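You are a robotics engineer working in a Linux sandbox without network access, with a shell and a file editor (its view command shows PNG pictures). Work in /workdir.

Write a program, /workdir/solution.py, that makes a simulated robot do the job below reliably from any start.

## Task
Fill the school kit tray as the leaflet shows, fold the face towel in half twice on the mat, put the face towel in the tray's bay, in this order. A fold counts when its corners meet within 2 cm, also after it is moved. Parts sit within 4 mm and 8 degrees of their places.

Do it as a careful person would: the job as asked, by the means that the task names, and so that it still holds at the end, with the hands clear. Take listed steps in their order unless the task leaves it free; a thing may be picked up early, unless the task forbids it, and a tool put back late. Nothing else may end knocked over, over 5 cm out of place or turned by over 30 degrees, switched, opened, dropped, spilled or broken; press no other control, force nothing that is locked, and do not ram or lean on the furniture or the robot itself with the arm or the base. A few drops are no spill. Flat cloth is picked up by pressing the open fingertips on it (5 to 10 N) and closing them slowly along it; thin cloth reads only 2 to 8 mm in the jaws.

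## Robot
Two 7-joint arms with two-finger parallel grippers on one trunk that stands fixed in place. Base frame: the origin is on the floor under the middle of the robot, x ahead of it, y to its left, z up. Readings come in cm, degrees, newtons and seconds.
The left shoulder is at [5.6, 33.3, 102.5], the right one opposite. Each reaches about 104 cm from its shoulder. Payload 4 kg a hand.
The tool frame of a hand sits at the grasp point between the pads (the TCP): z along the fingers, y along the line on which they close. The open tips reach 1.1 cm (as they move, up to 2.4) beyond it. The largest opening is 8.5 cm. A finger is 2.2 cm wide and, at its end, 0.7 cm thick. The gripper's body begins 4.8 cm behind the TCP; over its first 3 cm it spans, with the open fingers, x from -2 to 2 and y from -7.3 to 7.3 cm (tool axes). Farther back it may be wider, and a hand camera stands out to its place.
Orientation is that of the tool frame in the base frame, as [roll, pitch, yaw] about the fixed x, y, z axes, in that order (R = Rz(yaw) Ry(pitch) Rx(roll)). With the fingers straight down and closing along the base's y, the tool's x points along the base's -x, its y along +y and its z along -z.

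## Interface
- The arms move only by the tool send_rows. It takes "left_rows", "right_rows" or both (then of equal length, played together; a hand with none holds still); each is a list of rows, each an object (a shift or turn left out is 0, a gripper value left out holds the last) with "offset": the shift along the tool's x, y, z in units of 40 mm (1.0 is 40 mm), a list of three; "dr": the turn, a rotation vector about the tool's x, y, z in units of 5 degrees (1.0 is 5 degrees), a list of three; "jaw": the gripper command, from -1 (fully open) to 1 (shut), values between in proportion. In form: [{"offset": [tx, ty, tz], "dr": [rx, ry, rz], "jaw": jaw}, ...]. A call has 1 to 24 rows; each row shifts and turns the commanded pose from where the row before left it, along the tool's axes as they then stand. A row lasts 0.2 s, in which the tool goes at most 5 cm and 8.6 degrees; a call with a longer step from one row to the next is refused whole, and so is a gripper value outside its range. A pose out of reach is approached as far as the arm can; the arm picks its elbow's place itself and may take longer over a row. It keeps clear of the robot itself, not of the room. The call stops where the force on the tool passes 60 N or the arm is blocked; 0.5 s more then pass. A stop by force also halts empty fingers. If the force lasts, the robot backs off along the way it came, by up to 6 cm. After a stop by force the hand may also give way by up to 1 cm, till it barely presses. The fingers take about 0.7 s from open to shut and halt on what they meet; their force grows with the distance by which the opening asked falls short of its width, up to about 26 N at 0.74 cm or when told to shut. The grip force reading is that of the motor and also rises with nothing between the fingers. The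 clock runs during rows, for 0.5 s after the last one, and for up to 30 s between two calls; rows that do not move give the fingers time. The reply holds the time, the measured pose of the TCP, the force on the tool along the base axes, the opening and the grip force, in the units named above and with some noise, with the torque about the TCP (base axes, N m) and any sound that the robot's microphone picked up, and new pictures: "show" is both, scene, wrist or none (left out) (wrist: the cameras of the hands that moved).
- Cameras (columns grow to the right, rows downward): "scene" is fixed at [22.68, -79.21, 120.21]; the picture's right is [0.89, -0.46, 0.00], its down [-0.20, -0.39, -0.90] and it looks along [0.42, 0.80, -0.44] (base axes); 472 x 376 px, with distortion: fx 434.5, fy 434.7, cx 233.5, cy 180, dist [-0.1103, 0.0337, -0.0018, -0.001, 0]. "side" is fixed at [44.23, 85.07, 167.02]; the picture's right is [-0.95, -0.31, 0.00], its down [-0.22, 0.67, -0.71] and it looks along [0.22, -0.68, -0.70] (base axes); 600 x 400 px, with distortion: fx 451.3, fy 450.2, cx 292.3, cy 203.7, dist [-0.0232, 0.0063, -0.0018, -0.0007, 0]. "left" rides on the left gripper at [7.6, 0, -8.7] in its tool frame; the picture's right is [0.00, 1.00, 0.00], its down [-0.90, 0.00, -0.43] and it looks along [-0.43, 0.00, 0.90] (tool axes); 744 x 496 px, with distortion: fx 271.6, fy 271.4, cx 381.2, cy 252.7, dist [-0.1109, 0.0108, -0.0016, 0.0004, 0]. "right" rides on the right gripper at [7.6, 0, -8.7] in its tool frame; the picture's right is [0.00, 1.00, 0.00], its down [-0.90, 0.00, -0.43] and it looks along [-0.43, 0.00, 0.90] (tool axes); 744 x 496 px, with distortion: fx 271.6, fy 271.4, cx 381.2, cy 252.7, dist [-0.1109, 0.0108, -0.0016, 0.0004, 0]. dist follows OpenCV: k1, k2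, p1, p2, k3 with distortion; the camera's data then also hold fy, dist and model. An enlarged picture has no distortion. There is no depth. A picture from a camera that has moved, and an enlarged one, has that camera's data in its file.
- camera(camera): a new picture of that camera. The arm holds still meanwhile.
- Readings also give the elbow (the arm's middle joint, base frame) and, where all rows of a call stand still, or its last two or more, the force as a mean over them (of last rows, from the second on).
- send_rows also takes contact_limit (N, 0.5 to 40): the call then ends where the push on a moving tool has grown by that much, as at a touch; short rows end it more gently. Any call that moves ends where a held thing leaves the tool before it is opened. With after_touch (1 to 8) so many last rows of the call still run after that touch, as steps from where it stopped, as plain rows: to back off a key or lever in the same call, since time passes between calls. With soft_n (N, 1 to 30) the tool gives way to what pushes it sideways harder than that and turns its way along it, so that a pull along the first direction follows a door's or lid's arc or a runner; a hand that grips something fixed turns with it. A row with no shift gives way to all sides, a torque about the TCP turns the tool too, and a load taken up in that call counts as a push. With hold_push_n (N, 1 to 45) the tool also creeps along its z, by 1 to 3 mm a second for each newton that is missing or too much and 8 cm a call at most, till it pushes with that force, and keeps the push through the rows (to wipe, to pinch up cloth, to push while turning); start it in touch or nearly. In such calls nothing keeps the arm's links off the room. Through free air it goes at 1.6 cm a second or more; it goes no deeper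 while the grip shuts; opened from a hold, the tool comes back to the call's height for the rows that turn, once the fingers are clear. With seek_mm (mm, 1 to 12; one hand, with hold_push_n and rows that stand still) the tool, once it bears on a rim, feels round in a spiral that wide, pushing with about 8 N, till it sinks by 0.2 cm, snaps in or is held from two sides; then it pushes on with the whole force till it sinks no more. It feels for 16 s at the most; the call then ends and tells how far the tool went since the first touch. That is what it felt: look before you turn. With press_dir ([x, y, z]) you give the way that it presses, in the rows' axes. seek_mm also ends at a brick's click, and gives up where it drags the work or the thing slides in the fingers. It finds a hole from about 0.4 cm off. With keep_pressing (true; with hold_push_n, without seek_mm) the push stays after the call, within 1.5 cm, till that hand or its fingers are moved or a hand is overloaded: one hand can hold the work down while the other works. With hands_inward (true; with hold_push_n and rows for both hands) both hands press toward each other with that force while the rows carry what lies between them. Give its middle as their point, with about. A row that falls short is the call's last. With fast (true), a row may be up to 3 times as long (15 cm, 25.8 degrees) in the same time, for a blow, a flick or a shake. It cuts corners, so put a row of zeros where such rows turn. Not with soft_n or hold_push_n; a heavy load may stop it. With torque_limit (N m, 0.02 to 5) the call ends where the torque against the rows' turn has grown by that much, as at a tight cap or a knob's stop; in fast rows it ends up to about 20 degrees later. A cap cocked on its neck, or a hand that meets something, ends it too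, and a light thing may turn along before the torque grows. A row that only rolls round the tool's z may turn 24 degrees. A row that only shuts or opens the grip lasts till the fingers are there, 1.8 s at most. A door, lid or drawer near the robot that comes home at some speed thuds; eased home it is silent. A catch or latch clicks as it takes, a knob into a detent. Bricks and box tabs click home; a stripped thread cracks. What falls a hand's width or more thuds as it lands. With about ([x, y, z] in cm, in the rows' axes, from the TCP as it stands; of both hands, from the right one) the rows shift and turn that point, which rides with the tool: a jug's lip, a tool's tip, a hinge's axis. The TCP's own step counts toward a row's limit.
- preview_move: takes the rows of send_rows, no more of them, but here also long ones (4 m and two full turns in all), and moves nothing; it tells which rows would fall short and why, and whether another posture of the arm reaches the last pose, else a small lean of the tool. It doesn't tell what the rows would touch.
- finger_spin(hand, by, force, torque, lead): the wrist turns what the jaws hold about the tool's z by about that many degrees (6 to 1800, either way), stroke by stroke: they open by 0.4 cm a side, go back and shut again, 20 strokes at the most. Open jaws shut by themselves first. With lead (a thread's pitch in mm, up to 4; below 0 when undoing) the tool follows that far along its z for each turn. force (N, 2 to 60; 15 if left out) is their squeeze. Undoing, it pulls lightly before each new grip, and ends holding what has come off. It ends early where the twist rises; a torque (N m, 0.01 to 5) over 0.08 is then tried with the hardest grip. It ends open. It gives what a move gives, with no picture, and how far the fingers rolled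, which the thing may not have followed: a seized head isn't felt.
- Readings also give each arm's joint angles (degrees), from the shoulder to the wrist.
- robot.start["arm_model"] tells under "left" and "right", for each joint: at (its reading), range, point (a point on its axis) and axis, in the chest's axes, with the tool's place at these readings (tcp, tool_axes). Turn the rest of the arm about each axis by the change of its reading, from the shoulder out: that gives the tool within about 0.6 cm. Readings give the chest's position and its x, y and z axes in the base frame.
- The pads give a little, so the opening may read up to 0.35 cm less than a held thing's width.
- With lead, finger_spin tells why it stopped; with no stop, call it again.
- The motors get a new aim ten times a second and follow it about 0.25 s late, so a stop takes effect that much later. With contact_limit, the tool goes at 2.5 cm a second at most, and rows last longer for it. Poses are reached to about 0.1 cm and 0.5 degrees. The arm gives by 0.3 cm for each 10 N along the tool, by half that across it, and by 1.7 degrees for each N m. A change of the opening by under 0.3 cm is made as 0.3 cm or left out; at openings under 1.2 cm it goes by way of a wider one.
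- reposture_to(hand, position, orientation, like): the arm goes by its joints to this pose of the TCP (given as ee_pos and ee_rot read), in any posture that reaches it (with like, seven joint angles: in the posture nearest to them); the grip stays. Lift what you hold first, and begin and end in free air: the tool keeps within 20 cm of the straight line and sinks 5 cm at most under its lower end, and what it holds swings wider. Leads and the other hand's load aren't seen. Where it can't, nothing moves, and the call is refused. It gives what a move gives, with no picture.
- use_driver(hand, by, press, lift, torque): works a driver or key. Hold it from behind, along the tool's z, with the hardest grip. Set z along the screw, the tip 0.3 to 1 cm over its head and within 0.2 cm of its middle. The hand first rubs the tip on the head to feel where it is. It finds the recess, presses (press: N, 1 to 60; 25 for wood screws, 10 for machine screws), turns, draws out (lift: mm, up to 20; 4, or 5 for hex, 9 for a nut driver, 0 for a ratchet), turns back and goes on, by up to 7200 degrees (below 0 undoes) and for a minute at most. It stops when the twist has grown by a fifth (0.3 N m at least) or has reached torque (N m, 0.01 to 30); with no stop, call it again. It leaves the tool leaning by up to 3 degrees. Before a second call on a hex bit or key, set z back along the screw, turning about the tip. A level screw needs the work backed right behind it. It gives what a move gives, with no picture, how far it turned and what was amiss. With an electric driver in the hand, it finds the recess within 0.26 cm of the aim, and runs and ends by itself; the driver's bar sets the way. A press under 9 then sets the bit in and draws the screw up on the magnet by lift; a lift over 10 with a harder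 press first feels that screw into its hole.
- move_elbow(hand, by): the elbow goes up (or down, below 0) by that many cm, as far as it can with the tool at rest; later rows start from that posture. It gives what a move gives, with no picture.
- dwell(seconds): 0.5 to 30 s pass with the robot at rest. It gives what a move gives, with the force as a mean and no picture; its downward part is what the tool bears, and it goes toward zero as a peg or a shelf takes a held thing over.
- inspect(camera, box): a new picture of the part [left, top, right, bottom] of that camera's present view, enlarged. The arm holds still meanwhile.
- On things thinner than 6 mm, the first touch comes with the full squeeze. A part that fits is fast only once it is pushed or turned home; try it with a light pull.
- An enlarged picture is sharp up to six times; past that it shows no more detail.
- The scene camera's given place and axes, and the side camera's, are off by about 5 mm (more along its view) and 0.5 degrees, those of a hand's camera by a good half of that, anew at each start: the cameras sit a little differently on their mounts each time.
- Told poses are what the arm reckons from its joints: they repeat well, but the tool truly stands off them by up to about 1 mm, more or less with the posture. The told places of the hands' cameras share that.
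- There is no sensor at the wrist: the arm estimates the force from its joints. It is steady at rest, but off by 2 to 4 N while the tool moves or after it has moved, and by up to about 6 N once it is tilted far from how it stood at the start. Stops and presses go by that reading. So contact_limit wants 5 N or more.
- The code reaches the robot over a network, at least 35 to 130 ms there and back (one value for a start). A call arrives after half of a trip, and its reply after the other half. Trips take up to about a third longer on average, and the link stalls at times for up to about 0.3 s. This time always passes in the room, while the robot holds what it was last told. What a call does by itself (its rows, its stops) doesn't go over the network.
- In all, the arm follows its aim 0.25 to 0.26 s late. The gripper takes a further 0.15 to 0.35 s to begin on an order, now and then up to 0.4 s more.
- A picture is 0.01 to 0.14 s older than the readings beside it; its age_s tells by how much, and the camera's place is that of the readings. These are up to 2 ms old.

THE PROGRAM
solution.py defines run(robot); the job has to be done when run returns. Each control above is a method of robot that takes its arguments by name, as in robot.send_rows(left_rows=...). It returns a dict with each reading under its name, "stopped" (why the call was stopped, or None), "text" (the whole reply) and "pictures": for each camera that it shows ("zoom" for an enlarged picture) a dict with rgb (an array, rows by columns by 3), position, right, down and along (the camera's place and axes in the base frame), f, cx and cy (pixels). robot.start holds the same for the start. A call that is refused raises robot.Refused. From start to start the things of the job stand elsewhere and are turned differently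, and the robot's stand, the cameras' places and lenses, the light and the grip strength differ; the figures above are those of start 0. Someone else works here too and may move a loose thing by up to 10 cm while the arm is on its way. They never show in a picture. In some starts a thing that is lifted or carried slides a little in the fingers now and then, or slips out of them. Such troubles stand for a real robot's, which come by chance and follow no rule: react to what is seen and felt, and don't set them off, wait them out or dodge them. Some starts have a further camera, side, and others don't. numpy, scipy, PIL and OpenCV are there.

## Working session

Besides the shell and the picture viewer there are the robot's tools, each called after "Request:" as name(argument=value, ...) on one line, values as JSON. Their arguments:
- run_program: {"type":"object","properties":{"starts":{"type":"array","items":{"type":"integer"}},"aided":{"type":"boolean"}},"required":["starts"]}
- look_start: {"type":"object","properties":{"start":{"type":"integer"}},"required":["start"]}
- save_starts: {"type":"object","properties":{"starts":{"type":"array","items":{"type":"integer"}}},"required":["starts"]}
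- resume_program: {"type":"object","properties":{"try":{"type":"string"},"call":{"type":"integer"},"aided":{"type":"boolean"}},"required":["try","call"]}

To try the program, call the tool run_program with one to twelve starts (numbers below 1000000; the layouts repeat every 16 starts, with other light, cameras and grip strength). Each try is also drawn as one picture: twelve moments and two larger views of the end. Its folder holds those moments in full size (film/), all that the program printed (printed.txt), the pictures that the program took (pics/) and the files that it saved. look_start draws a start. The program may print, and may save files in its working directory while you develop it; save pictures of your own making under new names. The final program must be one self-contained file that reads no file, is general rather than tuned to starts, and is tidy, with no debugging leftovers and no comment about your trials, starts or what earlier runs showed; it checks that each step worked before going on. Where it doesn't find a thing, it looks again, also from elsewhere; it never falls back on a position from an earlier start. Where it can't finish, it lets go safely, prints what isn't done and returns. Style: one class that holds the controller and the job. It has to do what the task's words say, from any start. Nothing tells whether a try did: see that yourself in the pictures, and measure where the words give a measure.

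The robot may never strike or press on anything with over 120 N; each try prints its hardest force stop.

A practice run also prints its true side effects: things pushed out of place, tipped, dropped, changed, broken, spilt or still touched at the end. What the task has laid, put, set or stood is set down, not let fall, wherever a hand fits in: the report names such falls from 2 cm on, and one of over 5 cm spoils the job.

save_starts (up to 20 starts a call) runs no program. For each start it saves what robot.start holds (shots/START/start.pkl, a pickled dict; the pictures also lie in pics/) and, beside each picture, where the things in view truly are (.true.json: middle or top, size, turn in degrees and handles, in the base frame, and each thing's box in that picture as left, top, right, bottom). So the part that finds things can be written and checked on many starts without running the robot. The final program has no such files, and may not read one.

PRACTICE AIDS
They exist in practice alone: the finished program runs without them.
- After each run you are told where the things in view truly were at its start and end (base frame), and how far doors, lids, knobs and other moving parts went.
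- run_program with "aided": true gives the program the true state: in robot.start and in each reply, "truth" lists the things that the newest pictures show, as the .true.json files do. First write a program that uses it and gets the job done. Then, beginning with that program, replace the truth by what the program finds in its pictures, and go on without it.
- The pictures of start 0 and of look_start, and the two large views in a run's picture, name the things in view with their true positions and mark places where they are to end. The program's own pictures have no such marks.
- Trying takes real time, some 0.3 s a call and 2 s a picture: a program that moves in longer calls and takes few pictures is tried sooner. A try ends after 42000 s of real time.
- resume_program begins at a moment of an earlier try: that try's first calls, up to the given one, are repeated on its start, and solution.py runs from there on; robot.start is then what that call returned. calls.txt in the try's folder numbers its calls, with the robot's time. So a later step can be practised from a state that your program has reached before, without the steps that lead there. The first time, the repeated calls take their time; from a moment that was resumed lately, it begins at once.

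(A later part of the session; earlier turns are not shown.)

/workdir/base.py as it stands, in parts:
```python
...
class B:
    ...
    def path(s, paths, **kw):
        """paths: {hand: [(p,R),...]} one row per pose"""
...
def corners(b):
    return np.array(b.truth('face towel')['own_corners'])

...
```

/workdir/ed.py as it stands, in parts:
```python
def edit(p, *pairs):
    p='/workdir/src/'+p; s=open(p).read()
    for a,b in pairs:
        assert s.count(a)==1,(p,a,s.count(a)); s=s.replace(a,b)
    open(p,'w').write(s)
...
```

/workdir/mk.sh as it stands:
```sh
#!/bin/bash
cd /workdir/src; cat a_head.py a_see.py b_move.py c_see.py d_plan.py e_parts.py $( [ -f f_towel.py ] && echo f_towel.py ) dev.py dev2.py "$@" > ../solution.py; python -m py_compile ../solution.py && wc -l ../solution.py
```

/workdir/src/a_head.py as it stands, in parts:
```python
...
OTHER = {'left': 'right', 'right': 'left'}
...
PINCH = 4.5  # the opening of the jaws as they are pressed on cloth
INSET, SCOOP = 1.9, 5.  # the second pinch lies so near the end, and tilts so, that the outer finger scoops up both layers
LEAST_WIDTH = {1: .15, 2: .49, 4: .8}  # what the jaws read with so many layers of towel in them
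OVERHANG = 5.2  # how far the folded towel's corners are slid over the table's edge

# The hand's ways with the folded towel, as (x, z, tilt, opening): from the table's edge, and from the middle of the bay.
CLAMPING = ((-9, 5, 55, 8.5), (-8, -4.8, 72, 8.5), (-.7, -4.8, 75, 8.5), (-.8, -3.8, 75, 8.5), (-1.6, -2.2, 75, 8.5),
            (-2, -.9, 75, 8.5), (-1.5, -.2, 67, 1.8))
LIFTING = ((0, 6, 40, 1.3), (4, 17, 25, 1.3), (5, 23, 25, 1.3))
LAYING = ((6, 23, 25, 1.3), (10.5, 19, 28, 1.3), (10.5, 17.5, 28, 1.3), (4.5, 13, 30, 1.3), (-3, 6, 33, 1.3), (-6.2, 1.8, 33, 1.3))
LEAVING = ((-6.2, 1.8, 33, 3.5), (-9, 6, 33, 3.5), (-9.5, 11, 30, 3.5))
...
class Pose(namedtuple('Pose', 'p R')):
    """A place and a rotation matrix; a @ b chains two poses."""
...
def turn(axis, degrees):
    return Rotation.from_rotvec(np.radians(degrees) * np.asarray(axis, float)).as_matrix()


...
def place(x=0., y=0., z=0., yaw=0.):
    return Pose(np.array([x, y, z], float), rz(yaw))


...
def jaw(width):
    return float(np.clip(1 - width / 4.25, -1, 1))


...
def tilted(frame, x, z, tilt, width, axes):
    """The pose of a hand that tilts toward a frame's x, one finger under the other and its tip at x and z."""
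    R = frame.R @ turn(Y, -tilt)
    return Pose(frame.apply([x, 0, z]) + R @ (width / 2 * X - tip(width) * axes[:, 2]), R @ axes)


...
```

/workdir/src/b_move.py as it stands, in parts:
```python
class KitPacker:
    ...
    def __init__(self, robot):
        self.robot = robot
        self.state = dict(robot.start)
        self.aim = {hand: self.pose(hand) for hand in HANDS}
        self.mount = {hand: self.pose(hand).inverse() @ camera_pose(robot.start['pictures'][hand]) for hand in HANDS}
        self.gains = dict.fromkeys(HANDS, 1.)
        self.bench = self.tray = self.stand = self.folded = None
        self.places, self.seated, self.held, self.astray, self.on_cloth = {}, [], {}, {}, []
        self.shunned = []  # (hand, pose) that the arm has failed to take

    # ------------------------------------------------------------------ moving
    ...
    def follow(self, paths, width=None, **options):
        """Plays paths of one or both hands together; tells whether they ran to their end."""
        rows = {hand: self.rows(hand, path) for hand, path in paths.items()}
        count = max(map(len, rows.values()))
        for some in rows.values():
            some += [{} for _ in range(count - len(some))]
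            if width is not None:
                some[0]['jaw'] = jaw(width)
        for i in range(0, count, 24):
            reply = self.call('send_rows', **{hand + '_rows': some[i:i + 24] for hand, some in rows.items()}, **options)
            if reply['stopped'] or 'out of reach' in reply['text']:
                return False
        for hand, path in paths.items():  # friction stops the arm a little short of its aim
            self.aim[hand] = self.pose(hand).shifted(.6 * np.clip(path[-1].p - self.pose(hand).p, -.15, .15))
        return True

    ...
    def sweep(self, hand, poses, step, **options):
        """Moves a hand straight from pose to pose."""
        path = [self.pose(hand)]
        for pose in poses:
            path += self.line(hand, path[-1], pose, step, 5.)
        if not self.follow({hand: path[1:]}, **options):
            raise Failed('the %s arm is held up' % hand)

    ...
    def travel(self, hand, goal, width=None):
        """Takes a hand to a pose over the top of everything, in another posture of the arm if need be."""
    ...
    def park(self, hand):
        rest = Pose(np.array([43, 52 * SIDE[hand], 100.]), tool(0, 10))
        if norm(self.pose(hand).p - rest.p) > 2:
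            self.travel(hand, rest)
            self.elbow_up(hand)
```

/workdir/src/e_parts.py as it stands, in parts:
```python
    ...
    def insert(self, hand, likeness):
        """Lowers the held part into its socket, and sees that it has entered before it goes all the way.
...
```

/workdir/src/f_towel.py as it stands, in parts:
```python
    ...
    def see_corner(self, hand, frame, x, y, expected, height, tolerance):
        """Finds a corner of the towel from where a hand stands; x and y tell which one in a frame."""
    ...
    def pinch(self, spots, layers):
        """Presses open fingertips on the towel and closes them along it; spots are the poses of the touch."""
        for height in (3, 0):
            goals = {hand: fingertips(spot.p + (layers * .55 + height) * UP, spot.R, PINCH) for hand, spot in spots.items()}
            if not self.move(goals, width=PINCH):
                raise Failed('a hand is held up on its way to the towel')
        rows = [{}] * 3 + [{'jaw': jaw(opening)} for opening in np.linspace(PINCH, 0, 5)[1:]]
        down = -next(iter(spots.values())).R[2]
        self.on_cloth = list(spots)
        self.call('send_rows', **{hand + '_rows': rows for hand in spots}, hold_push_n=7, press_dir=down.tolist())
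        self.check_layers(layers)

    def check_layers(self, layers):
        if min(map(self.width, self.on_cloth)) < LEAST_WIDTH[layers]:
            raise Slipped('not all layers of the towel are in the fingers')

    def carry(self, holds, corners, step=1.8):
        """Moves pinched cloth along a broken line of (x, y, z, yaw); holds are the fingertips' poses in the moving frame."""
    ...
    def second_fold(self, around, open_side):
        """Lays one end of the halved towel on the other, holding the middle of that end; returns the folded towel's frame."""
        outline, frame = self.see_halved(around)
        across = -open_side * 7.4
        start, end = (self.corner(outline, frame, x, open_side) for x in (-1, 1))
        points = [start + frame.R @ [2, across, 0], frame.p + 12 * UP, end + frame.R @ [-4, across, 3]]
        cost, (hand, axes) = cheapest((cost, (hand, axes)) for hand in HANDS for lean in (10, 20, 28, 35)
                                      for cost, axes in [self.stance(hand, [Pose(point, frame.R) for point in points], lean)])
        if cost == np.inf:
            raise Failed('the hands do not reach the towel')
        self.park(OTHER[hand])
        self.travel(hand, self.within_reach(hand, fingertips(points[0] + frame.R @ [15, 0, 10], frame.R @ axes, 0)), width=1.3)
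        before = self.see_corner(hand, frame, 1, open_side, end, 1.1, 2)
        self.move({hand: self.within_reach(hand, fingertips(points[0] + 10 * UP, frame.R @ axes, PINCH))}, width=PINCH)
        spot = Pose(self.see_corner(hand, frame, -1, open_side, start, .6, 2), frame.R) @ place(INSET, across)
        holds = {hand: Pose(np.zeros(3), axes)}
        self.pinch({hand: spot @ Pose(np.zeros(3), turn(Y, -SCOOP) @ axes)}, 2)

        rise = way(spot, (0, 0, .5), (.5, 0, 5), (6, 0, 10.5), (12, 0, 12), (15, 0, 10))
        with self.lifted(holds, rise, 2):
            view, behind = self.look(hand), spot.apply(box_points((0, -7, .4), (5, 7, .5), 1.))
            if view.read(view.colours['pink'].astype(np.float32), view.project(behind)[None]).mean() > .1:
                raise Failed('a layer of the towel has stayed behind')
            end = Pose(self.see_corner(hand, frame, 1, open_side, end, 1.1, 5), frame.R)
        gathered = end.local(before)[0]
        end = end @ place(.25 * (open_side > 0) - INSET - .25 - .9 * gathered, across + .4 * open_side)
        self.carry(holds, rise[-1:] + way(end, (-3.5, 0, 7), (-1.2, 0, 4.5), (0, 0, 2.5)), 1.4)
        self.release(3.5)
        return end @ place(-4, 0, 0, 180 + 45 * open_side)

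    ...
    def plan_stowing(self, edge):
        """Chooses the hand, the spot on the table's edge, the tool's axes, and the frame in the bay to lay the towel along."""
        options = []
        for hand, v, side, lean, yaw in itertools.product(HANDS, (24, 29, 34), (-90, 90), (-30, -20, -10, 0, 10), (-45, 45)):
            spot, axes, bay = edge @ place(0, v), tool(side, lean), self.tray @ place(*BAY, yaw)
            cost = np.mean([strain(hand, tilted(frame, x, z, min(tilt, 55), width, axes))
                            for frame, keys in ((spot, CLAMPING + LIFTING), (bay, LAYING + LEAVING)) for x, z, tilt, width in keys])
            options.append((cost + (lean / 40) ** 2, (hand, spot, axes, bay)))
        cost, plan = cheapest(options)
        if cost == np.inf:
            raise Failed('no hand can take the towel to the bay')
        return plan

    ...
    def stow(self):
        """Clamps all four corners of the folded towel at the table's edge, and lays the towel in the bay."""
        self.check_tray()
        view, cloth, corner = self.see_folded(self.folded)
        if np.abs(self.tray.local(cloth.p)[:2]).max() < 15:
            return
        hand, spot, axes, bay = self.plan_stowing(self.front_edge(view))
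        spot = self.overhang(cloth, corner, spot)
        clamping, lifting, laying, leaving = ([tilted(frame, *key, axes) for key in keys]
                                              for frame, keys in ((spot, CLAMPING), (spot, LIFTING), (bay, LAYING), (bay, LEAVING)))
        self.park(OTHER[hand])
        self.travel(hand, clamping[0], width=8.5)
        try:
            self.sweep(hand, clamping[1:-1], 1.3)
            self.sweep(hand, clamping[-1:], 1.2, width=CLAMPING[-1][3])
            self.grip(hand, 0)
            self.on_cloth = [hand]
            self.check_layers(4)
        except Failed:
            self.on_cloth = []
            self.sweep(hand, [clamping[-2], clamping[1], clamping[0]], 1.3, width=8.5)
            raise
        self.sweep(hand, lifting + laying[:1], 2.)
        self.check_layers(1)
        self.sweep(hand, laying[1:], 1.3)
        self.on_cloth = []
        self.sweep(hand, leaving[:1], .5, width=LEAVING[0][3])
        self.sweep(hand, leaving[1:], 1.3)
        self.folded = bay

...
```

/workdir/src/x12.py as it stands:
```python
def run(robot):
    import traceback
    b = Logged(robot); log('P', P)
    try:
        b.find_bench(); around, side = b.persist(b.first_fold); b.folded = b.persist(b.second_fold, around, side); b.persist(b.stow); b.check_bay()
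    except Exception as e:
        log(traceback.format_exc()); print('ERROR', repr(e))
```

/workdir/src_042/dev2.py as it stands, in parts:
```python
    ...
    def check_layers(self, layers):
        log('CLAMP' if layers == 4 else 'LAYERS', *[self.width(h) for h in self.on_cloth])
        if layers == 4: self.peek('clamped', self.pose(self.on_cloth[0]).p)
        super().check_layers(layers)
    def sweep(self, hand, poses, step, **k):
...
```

View /workdir/v/m.png

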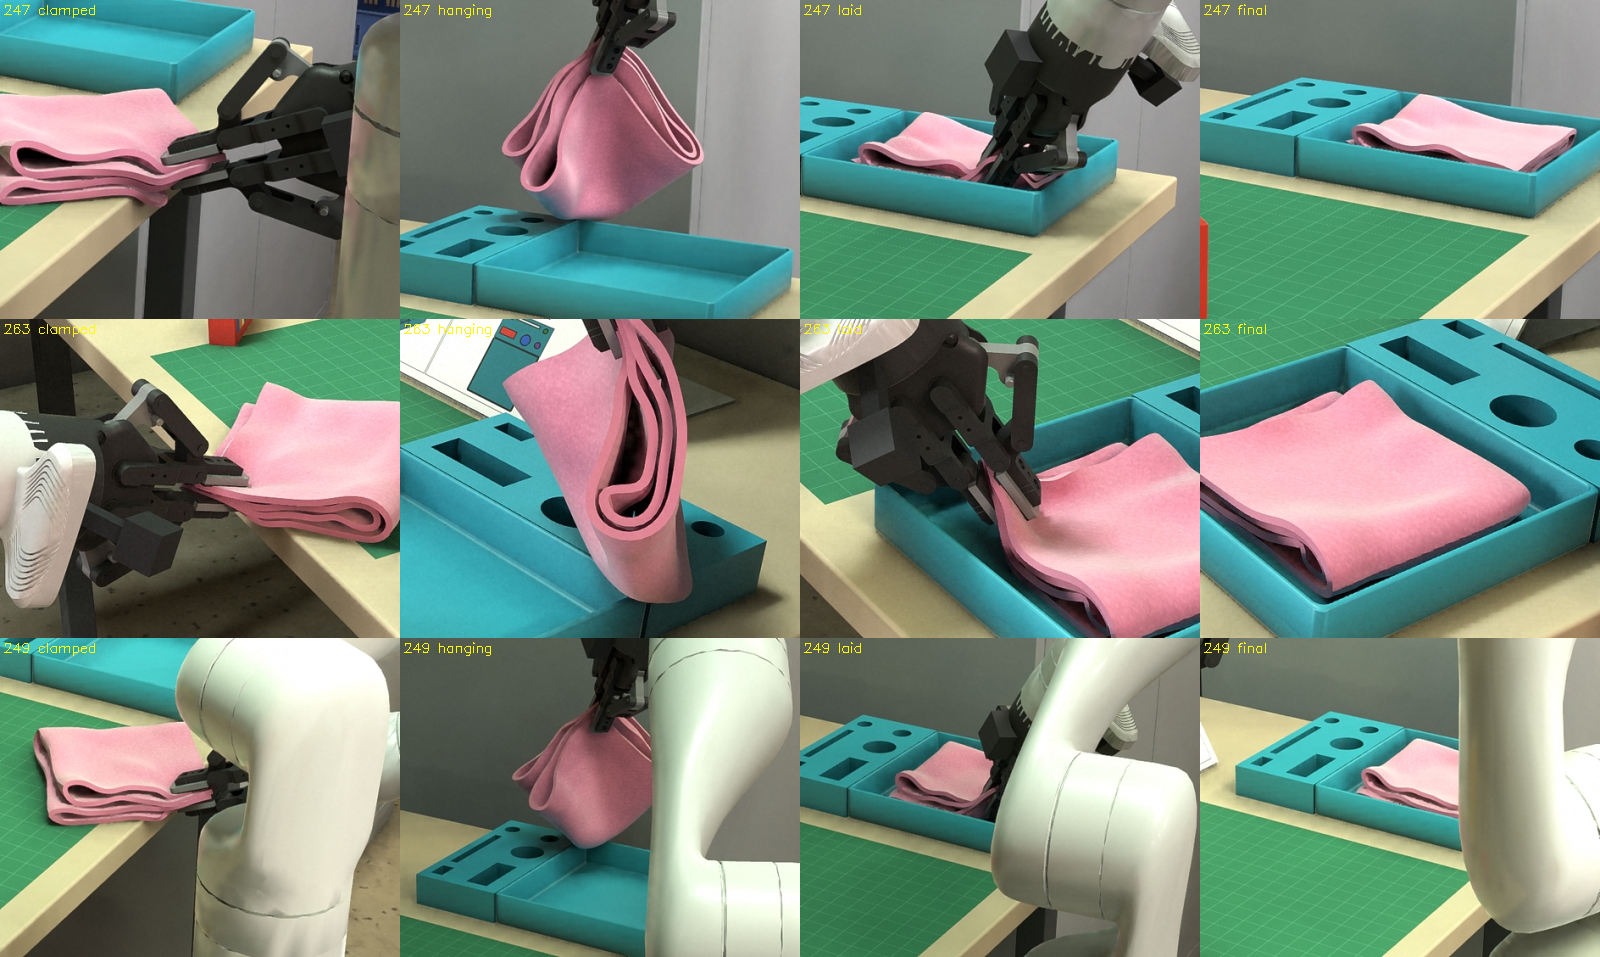

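```bash
cd /workdir; for s in 247 263; do f=runs/043_start$s/log.txt; n=$(grep -n "^SLID" $f | head -1 | cut -d: -f1); sed -n "$((n-2)),+32p" $f | cut -c1-230; echo; done
```

```text
   cloth [51.85 29.05 73.  ] yaw 87.5 tilt 0.0 [15.35 15.07]
TOWEL seen1.8 [[44.5, 21.8, 73.4], [44.5, 22.3, 72.6], [44.7, 22.3, 72.0], [45.1, 22.3, 70.8]] 76.5 0.27 spread 0.8
SLID [-0.   1.3  0. ]
86 t151 send 21 L [42.61 20.07 81.98] F [-0.5, 0.0, 1.4] w 8.53 0.1 q [68, 51, 17, 114, 48, 54, -57] 
      err [ 0.04  0.03 -0.07] [ 0.3  -0.24  0.11]
87 t155 send 19 L [46.44 24.   76.54] F [-0.1, 1.0, 1.0] w 8.53 0.1 q [73, 74, 25, 107, 52, 55, -72] 
      err [-0.03  0.06  0.08] [-0.19  0.28  0.12]
88 t157 send 3 L [45.66 22.77 74.62] F [1.0, 1.2, 1.4] w 1.84 1.2 q [71, 71, 23, 108, 52, 51, -70] 
      err [0.05 0.02 0.07] [-0.01  0.02  0.05]
89 t159 send 1 L [45.72 22.78 74.69] F [0.6, 1.3, 4.3] w 0.83 34.6 q [71, 71, 23, 108, 52, 51, -70] 
CLAMP 0.83
90 picture zoom clamped
TOWEL clamped [[44.5, 22.0, 75.4], [45.0, 22.8, 74.6], [45.5, 23.3, 74.3], [46.5, 24.1, 73.7]] 76.3 0.27 spread 2.9
91 t164 send 24 L [64.25 23.27 98.26] F [0.6, 0.8, 1.3] w 0.79 32.6 q [20, 34, -2, 76, 28, 63, 30] 
92 t167 send 9 L [80.95 16.84 98.24] F [-0.1, 0.4, 0.3] w 0.79 33.6 q [16, 55, -10, 37, 28, 70, 62] 
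      err [-0.03 -0.06 -0.18] [-0.06  0.13 -0.1 ]
LAYERS 0.79
93 t169 send 7 L [85.33 16.85 92.81] F [1.3, 1.6, 1.0] w 0.79 33.5 q [16, 63, -8, 32, 29, 65, 61] 
      err [-0.02 -0.05 -0.08] [-0.04  0.26  0.05]
94 picture zoom hanging
TOWEL hanging [[84.8, 16.9, 94.1], [84.9, 17.3, 93.2], [85.1, 17.4, 92.5], [85.8, 17.3, 91.2]] 94.1 0.14 spread 1.1
95 t174 send 19 L [68.63 16.87 77.15] F [0.8, 2.4, 2.9] w 0.79 33.8 q [38, 53, 20, 95, 45, 12, 16] 
      err [ 0.18 -0.01  0.01] [ 0.1  -0.78  0.04]
96 picture zoom laid
TOWEL laid [[67.9, 17.0, 78.4], [68.1, 17.3, 77.5], [68.5, 17.5, 76.8], [69.3, 17.3, 75.6]] 78.4 0.26 spread 1.4
97 t175 send 2 L [69.41 16.93 77.51] F [0.6, 2.0, 0.5] w 3.53 0.1 q [34, 52, 16, 92, 44, 16, 20] 
      err [-0.03  0.02 -0.11] [0.09 0.41 0.02]
98 t177 send 8 L [66.3  16.99 86.74] F [0.4, 0.8, -0.4] w 3.53 0.0 q [28, 40, 5, 93, 39, 29, 31] 
      err [ 0.01  0.09 -0.07] [-0.17  0.26 -0.15]
== see towel real 1112
99 t182 send 19 L [42.94 51.96 99.94] F [-0.3, -0.9, 2.1] w 3.53 0.1 q [-25, 11, 8, 104, -9, 56, 37] 
      err [-0.06 -0.04 -0.06] [-0.2  -0.3   0.06]
100 t186 send 18 R [64.32  5.96 98.06] F [-0.8, -0.2, 0.7] w 8.53 0.0 q [38, 38, 13, 71, -21, 46, 27] 

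   cloth [52.07 28.96 73.  ] yaw 89.5 tilt 0.0 [15.3  15.37]
TOWEL seen1.8 [[44.9, 21.3, 73.5], [45.0, 21.8, 72.6], [44.8, 21.9, 71.7], [45.2, 22.0, 70.6]] 76.5 0.27 spread 0.8
SLID [0.   0.66 0.  ]
86 t148 send 21 L [43.18 19.57 81.92] F [-2.3, -0.6, -0.6] w 8.51 0.1 q [70, 52, 21, 112, 46, 52, -54] 
      err [ 0.07 -0.06 -0.13] [ 0.18  0.09 -0.16]
87 t153 send 19 L [47.02 23.46 76.51] F [-1.6, 0.9, -2.1] w 8.51 0.0 q [75, 76, 28, 106, 49, 53, -69] 
      err [ 0.01 -0.06  0.05] [-0.22  0.06  0.01]
88 t154 send 3 L [46.25 22.28 74.55] F [-1.7, 2.8, 0.8] w 1.66 2.9 q [73, 72, 26, 106, 48, 50, -66] 
      err [ 0.09 -0.05  0.  ] [ 0.21 -0.02  0.24]
89 t155 send 1 L [46.23 22.32 74.74] F [-2.1, 2.0, 3.0] w 0.99 33.2 q [73, 72, 26, 107, 48, 50, -66] 
CLAMP 0.99
90 picture zoom clamped
TOWEL clamped [[44.9, 21.2, 75.7], [44.9, 21.6, 75.4], [44.7, 21.8, 75.1], [45.1, 22.0, 74.7]] 76.3 0.26 spread 0.8
91 t160 send 24 L [64.64 23.19 98.05] F [-0.5, 2.6, -3.7] w 0.96 32.6 q [21, 35, 0, 75, 26, 63, 31] 
92 t163 send 9 L [81.15 17.06 97.98] F [-0.7, 0.9, -1.6] w 0.96 32.4 q [16, 55, -8, 36, 26, 70, 63] 
      err [ 0.08  0.07 -0.44] [-0.27  0.22 -0.01]
LAYERS 0.96
93 t165 send 7 L [85.44 17.01 92.84] F [0.1, 0.7, -1.5] w 0.96 32.2 q [16, 62, -7, 32, 27, 64, 62] 
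      err [-0.    0.02 -0.05] [ 0.28 -0.01 -0.02]
94 picture zoom hanging
TOWEL hanging [[84.9, 17.0, 94.5], [84.8, 17.5, 94.2], [84.6, 17.9, 94.1], [84.7, 17.8, 93.6]] 94.5 0.13 spread 0.9
95 t170 send 19 L [68.64 17.03 77.25] F [1.8, 0.1, 2.0] w 0.96 32.9 q [37, 52, 20, 95, 42, 12, 20] 
      err [0.1  0.04 0.11] [-0.15 -0.31 -0.12]
96 picture zoom laid
TOWEL laid [[67.9, 17.0, 78.9], [67.9, 17.5, 78.6], [67.7, 17.9, 78.4], [67.8, 17.8, 77.9]] 78.9 0.25 spread 0.9
97 t171 send 2 L [69.5  16.97 77.53] F [-0.4, 0.8, -0.5] w 3.49 0.1 q [35, 52, 17, 92, 41, 15, 22] 
      err [-0.03 -0.04 -0.09] [-0.2   0.28 -0.03]
98 t173 send 8 L [66.31 16.99 86.8 ] F [0.3, -0.1, -2.4] w 3.49 0.0 q [30, 40, 7, 93, 37, 29, 32] 
      err [-0.07 -0.02 -0.01] [-0.06  0.17  0.2 ]
== see towel real 1026
99 t178 send 19 L [ 43.05  51.95 100.12] F [0.6, -1.0, -0.7] w 3.49 0.1 q [-22, 11, 11, 104, -9, 57, 36] 
      err [ 0.05 -0.05  0.12] [0.2  0.1  0.03]
100 t182 send 18 R [64.47  6.13 97.96] F [-0.6, 0.3, 0.9] w 8.51 0.2 q [37, 39, 11, 70, -20, 46, 26] 
```

```bash
cd /workdir; cat > /tmp/e.py <<'EOF'
import sys; sys.path.insert(0,'/workdir')
from ed import *
edit('a_head.py',
("""INSET, SCOOP = 1.9, 5.  # the second pinch lies so near the end, and tilts so, that the outer finger scoops up both layers
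""","""SCOOPS = (1.9, 5), (1.5, 8), (2.3, 3)  # distances from the towel's end, and tilts, at which the outer finger takes both layers
"""),
("""CLAMPING = ((-9, 5, 55, 8.5), (-8, -4.8, 72, 8.5), (-.7, -4.8, 75, 8.5), (-.8, -3.8, 75, 8.5), (-1.6, -2.2, 75, 8.5),
            (-2, -.9, 75, 8.5), (-1.5, -.2, 67, 1.8))
LIFTING = ((0, 6,""","""REACHING = ((-9, 5, 55, 8.5), (-8, -4.8, 72, 8.5), (-.7, -4.8, 75, 8.5), (-.8, -3.8, 75, 8.5), (-1.6, -2.2, 75, 8.5), (-2, -.9, 75, 8.5))
CLAMPING = tuple(np.linspace(REACHING[-1], (-1.9, -.2, 67, 1.8), 14)[1:])
LIFTING = ((0, 6,"""),
("OVERHANG = 5.2 ","OVERHANG = 5.3 "))
edit('b_move.py',
('''        """Plays paths of one or both hands together; tells whether they ran to their end."""''',
 '''        """Plays paths of one or both hands together, with one opening or one for each row; tells whether they ran to their end."""'''),
("""            if width is not None:
                some[0]['jaw'] = jaw(width)
""","""            for row, opening in zip(some, () if width is None else np.atleast_1d(width)):
                row['jaw'] = jaw(opening)
"""),
("""        self.shunned = []  # (hand, pose) that the arm has failed to take
""","""        self.shunned = []  # (hand, pose) that an arm has failed to take
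        self.scoops = itertools.cycle(SCOOPS)
"""))
edit('f_towel.py',
("""    def check_layers(self, layers):
        if min(map(self.width, self.on_cloth)) < LEAST_WIDTH[layers]:""","""    def check_layers(self, layers, share=1.):
        if min(map(self.width, self.on_cloth)) < share * LEAST_WIDTH[layers]:"""),
("""            self.check_layers(layers)
            gone = len(corners)
            self.carry(holds, corners[1:])
            self.check_layers(layers)
""","""            self.check_layers(layers, .85)
            gone = len(corners)
            self.carry(holds, corners[1:])
            self.check_layers(layers, .7)
"""),
("""        spot = Pose(self.see_corner(hand, frame, -1, open_side, start, .6, 2), frame.R) @ place(INSET, across)
""","""        inset, tilt = next(self.scoops)
        spot = Pose(self.see_corner(hand, frame, -1, open_side, start, .6, 2), frame.R) @ place(inset, across)
"""),
("turn(Y, -SCOOP)","turn(Y, -tilt)"),("- INSET - .25","- inset - .25"),
("for frame, keys in ((spot, CLAMPING + LIFTING), (bay, LAYING + LEAVING))","for frame, keys in ((spot, REACHING + CLAMPING[-1:] + LIFTING), (bay, LAYING + LEAVING))"),
("""        clamping, lifting, laying, leaving = ([tilted(frame, *key, axes) for key in keys]
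                                              for frame, keys in ((spot, CLAMPING), (spot, LIFTING), (bay, LAYING), (bay, LEAVING)))
        self.park(OTHER[hand])
        self.travel(hand, clamping[0], width=8.5)
        try:
            self.sweep(hand, clamping[1:-1], 1.3)
            self.sweep(hand, clamping[-1:], 1.2, width=CLAMPING[-1][3])
""","""        reaching, clamping, lifting = ([tilted(spot, *key, axes) for key in keys] for keys in (REACHING, CLAMPING, LIFTING))
        laying, leaving = ([tilted(bay, *key, axes) for key in keys] for keys in (LAYING, LEAVING))
        self.park(OTHER[hand])
        self.travel(hand, reaching[0], width=8.5)
        try:
            self.sweep(hand, reaching[1:], 1.3)
            self.sweep(hand, clamping, 1.3, width=[opening for *_, opening in CLAMPING])
"""),
("self.sweep(hand, [clamping[-2], clamping[1], clamping[0]], 1.3, width=8.5)","self.sweep(hand, [reaching[-1], reaching[1], reaching[0]], 1.3, width=8.5)"))
edit('dev.py',("""    def check_layers(self, layers):""","""    def check_layers(self, layers, share=1.):"""),("super().check_layers(layers)","super().check_layers(layers, share)"))
EOF
python /tmp/e.py; ./mk.sh x12.py
```

```text
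1903 ../solution.py
Traceback (most recent call last):
  File "/tmp/e.py", line 60, in <module>
    edit('dev.py',("""    def check_layers(self, layers):""","""    def check_layers(self, layers, share=1.):"""),("super().check_layers(layers)","super().check_layers(layers, share)"))
    ~~~~^^^^^^^^^^^^^^^^^^^^^^^^^^^^^^^^^^^^^^^^^^^^^^^^^^^^^^^^^^^^^^^^^^^^^^^^^^^^^^^^^^^^^^^^^^^^^^^^^^^^^^^^^^^^^^^^^^^^^^^^^^^^^^^^^^^^^^^^^^^^^^^^^^^^^^^^^^^^^^^^^^^^^^^^^^^^^^^^^
  File "/workdir/ed.py", line 4, in edit
    assert s.count(a)==1,(p,a,s.count(a)); s=s.replace(a,b)
           ^^^^^^^^^^^^^
AssertionError: ('/workdir/src/dev.py', '    def check_layers(self, layers):', 0)
```

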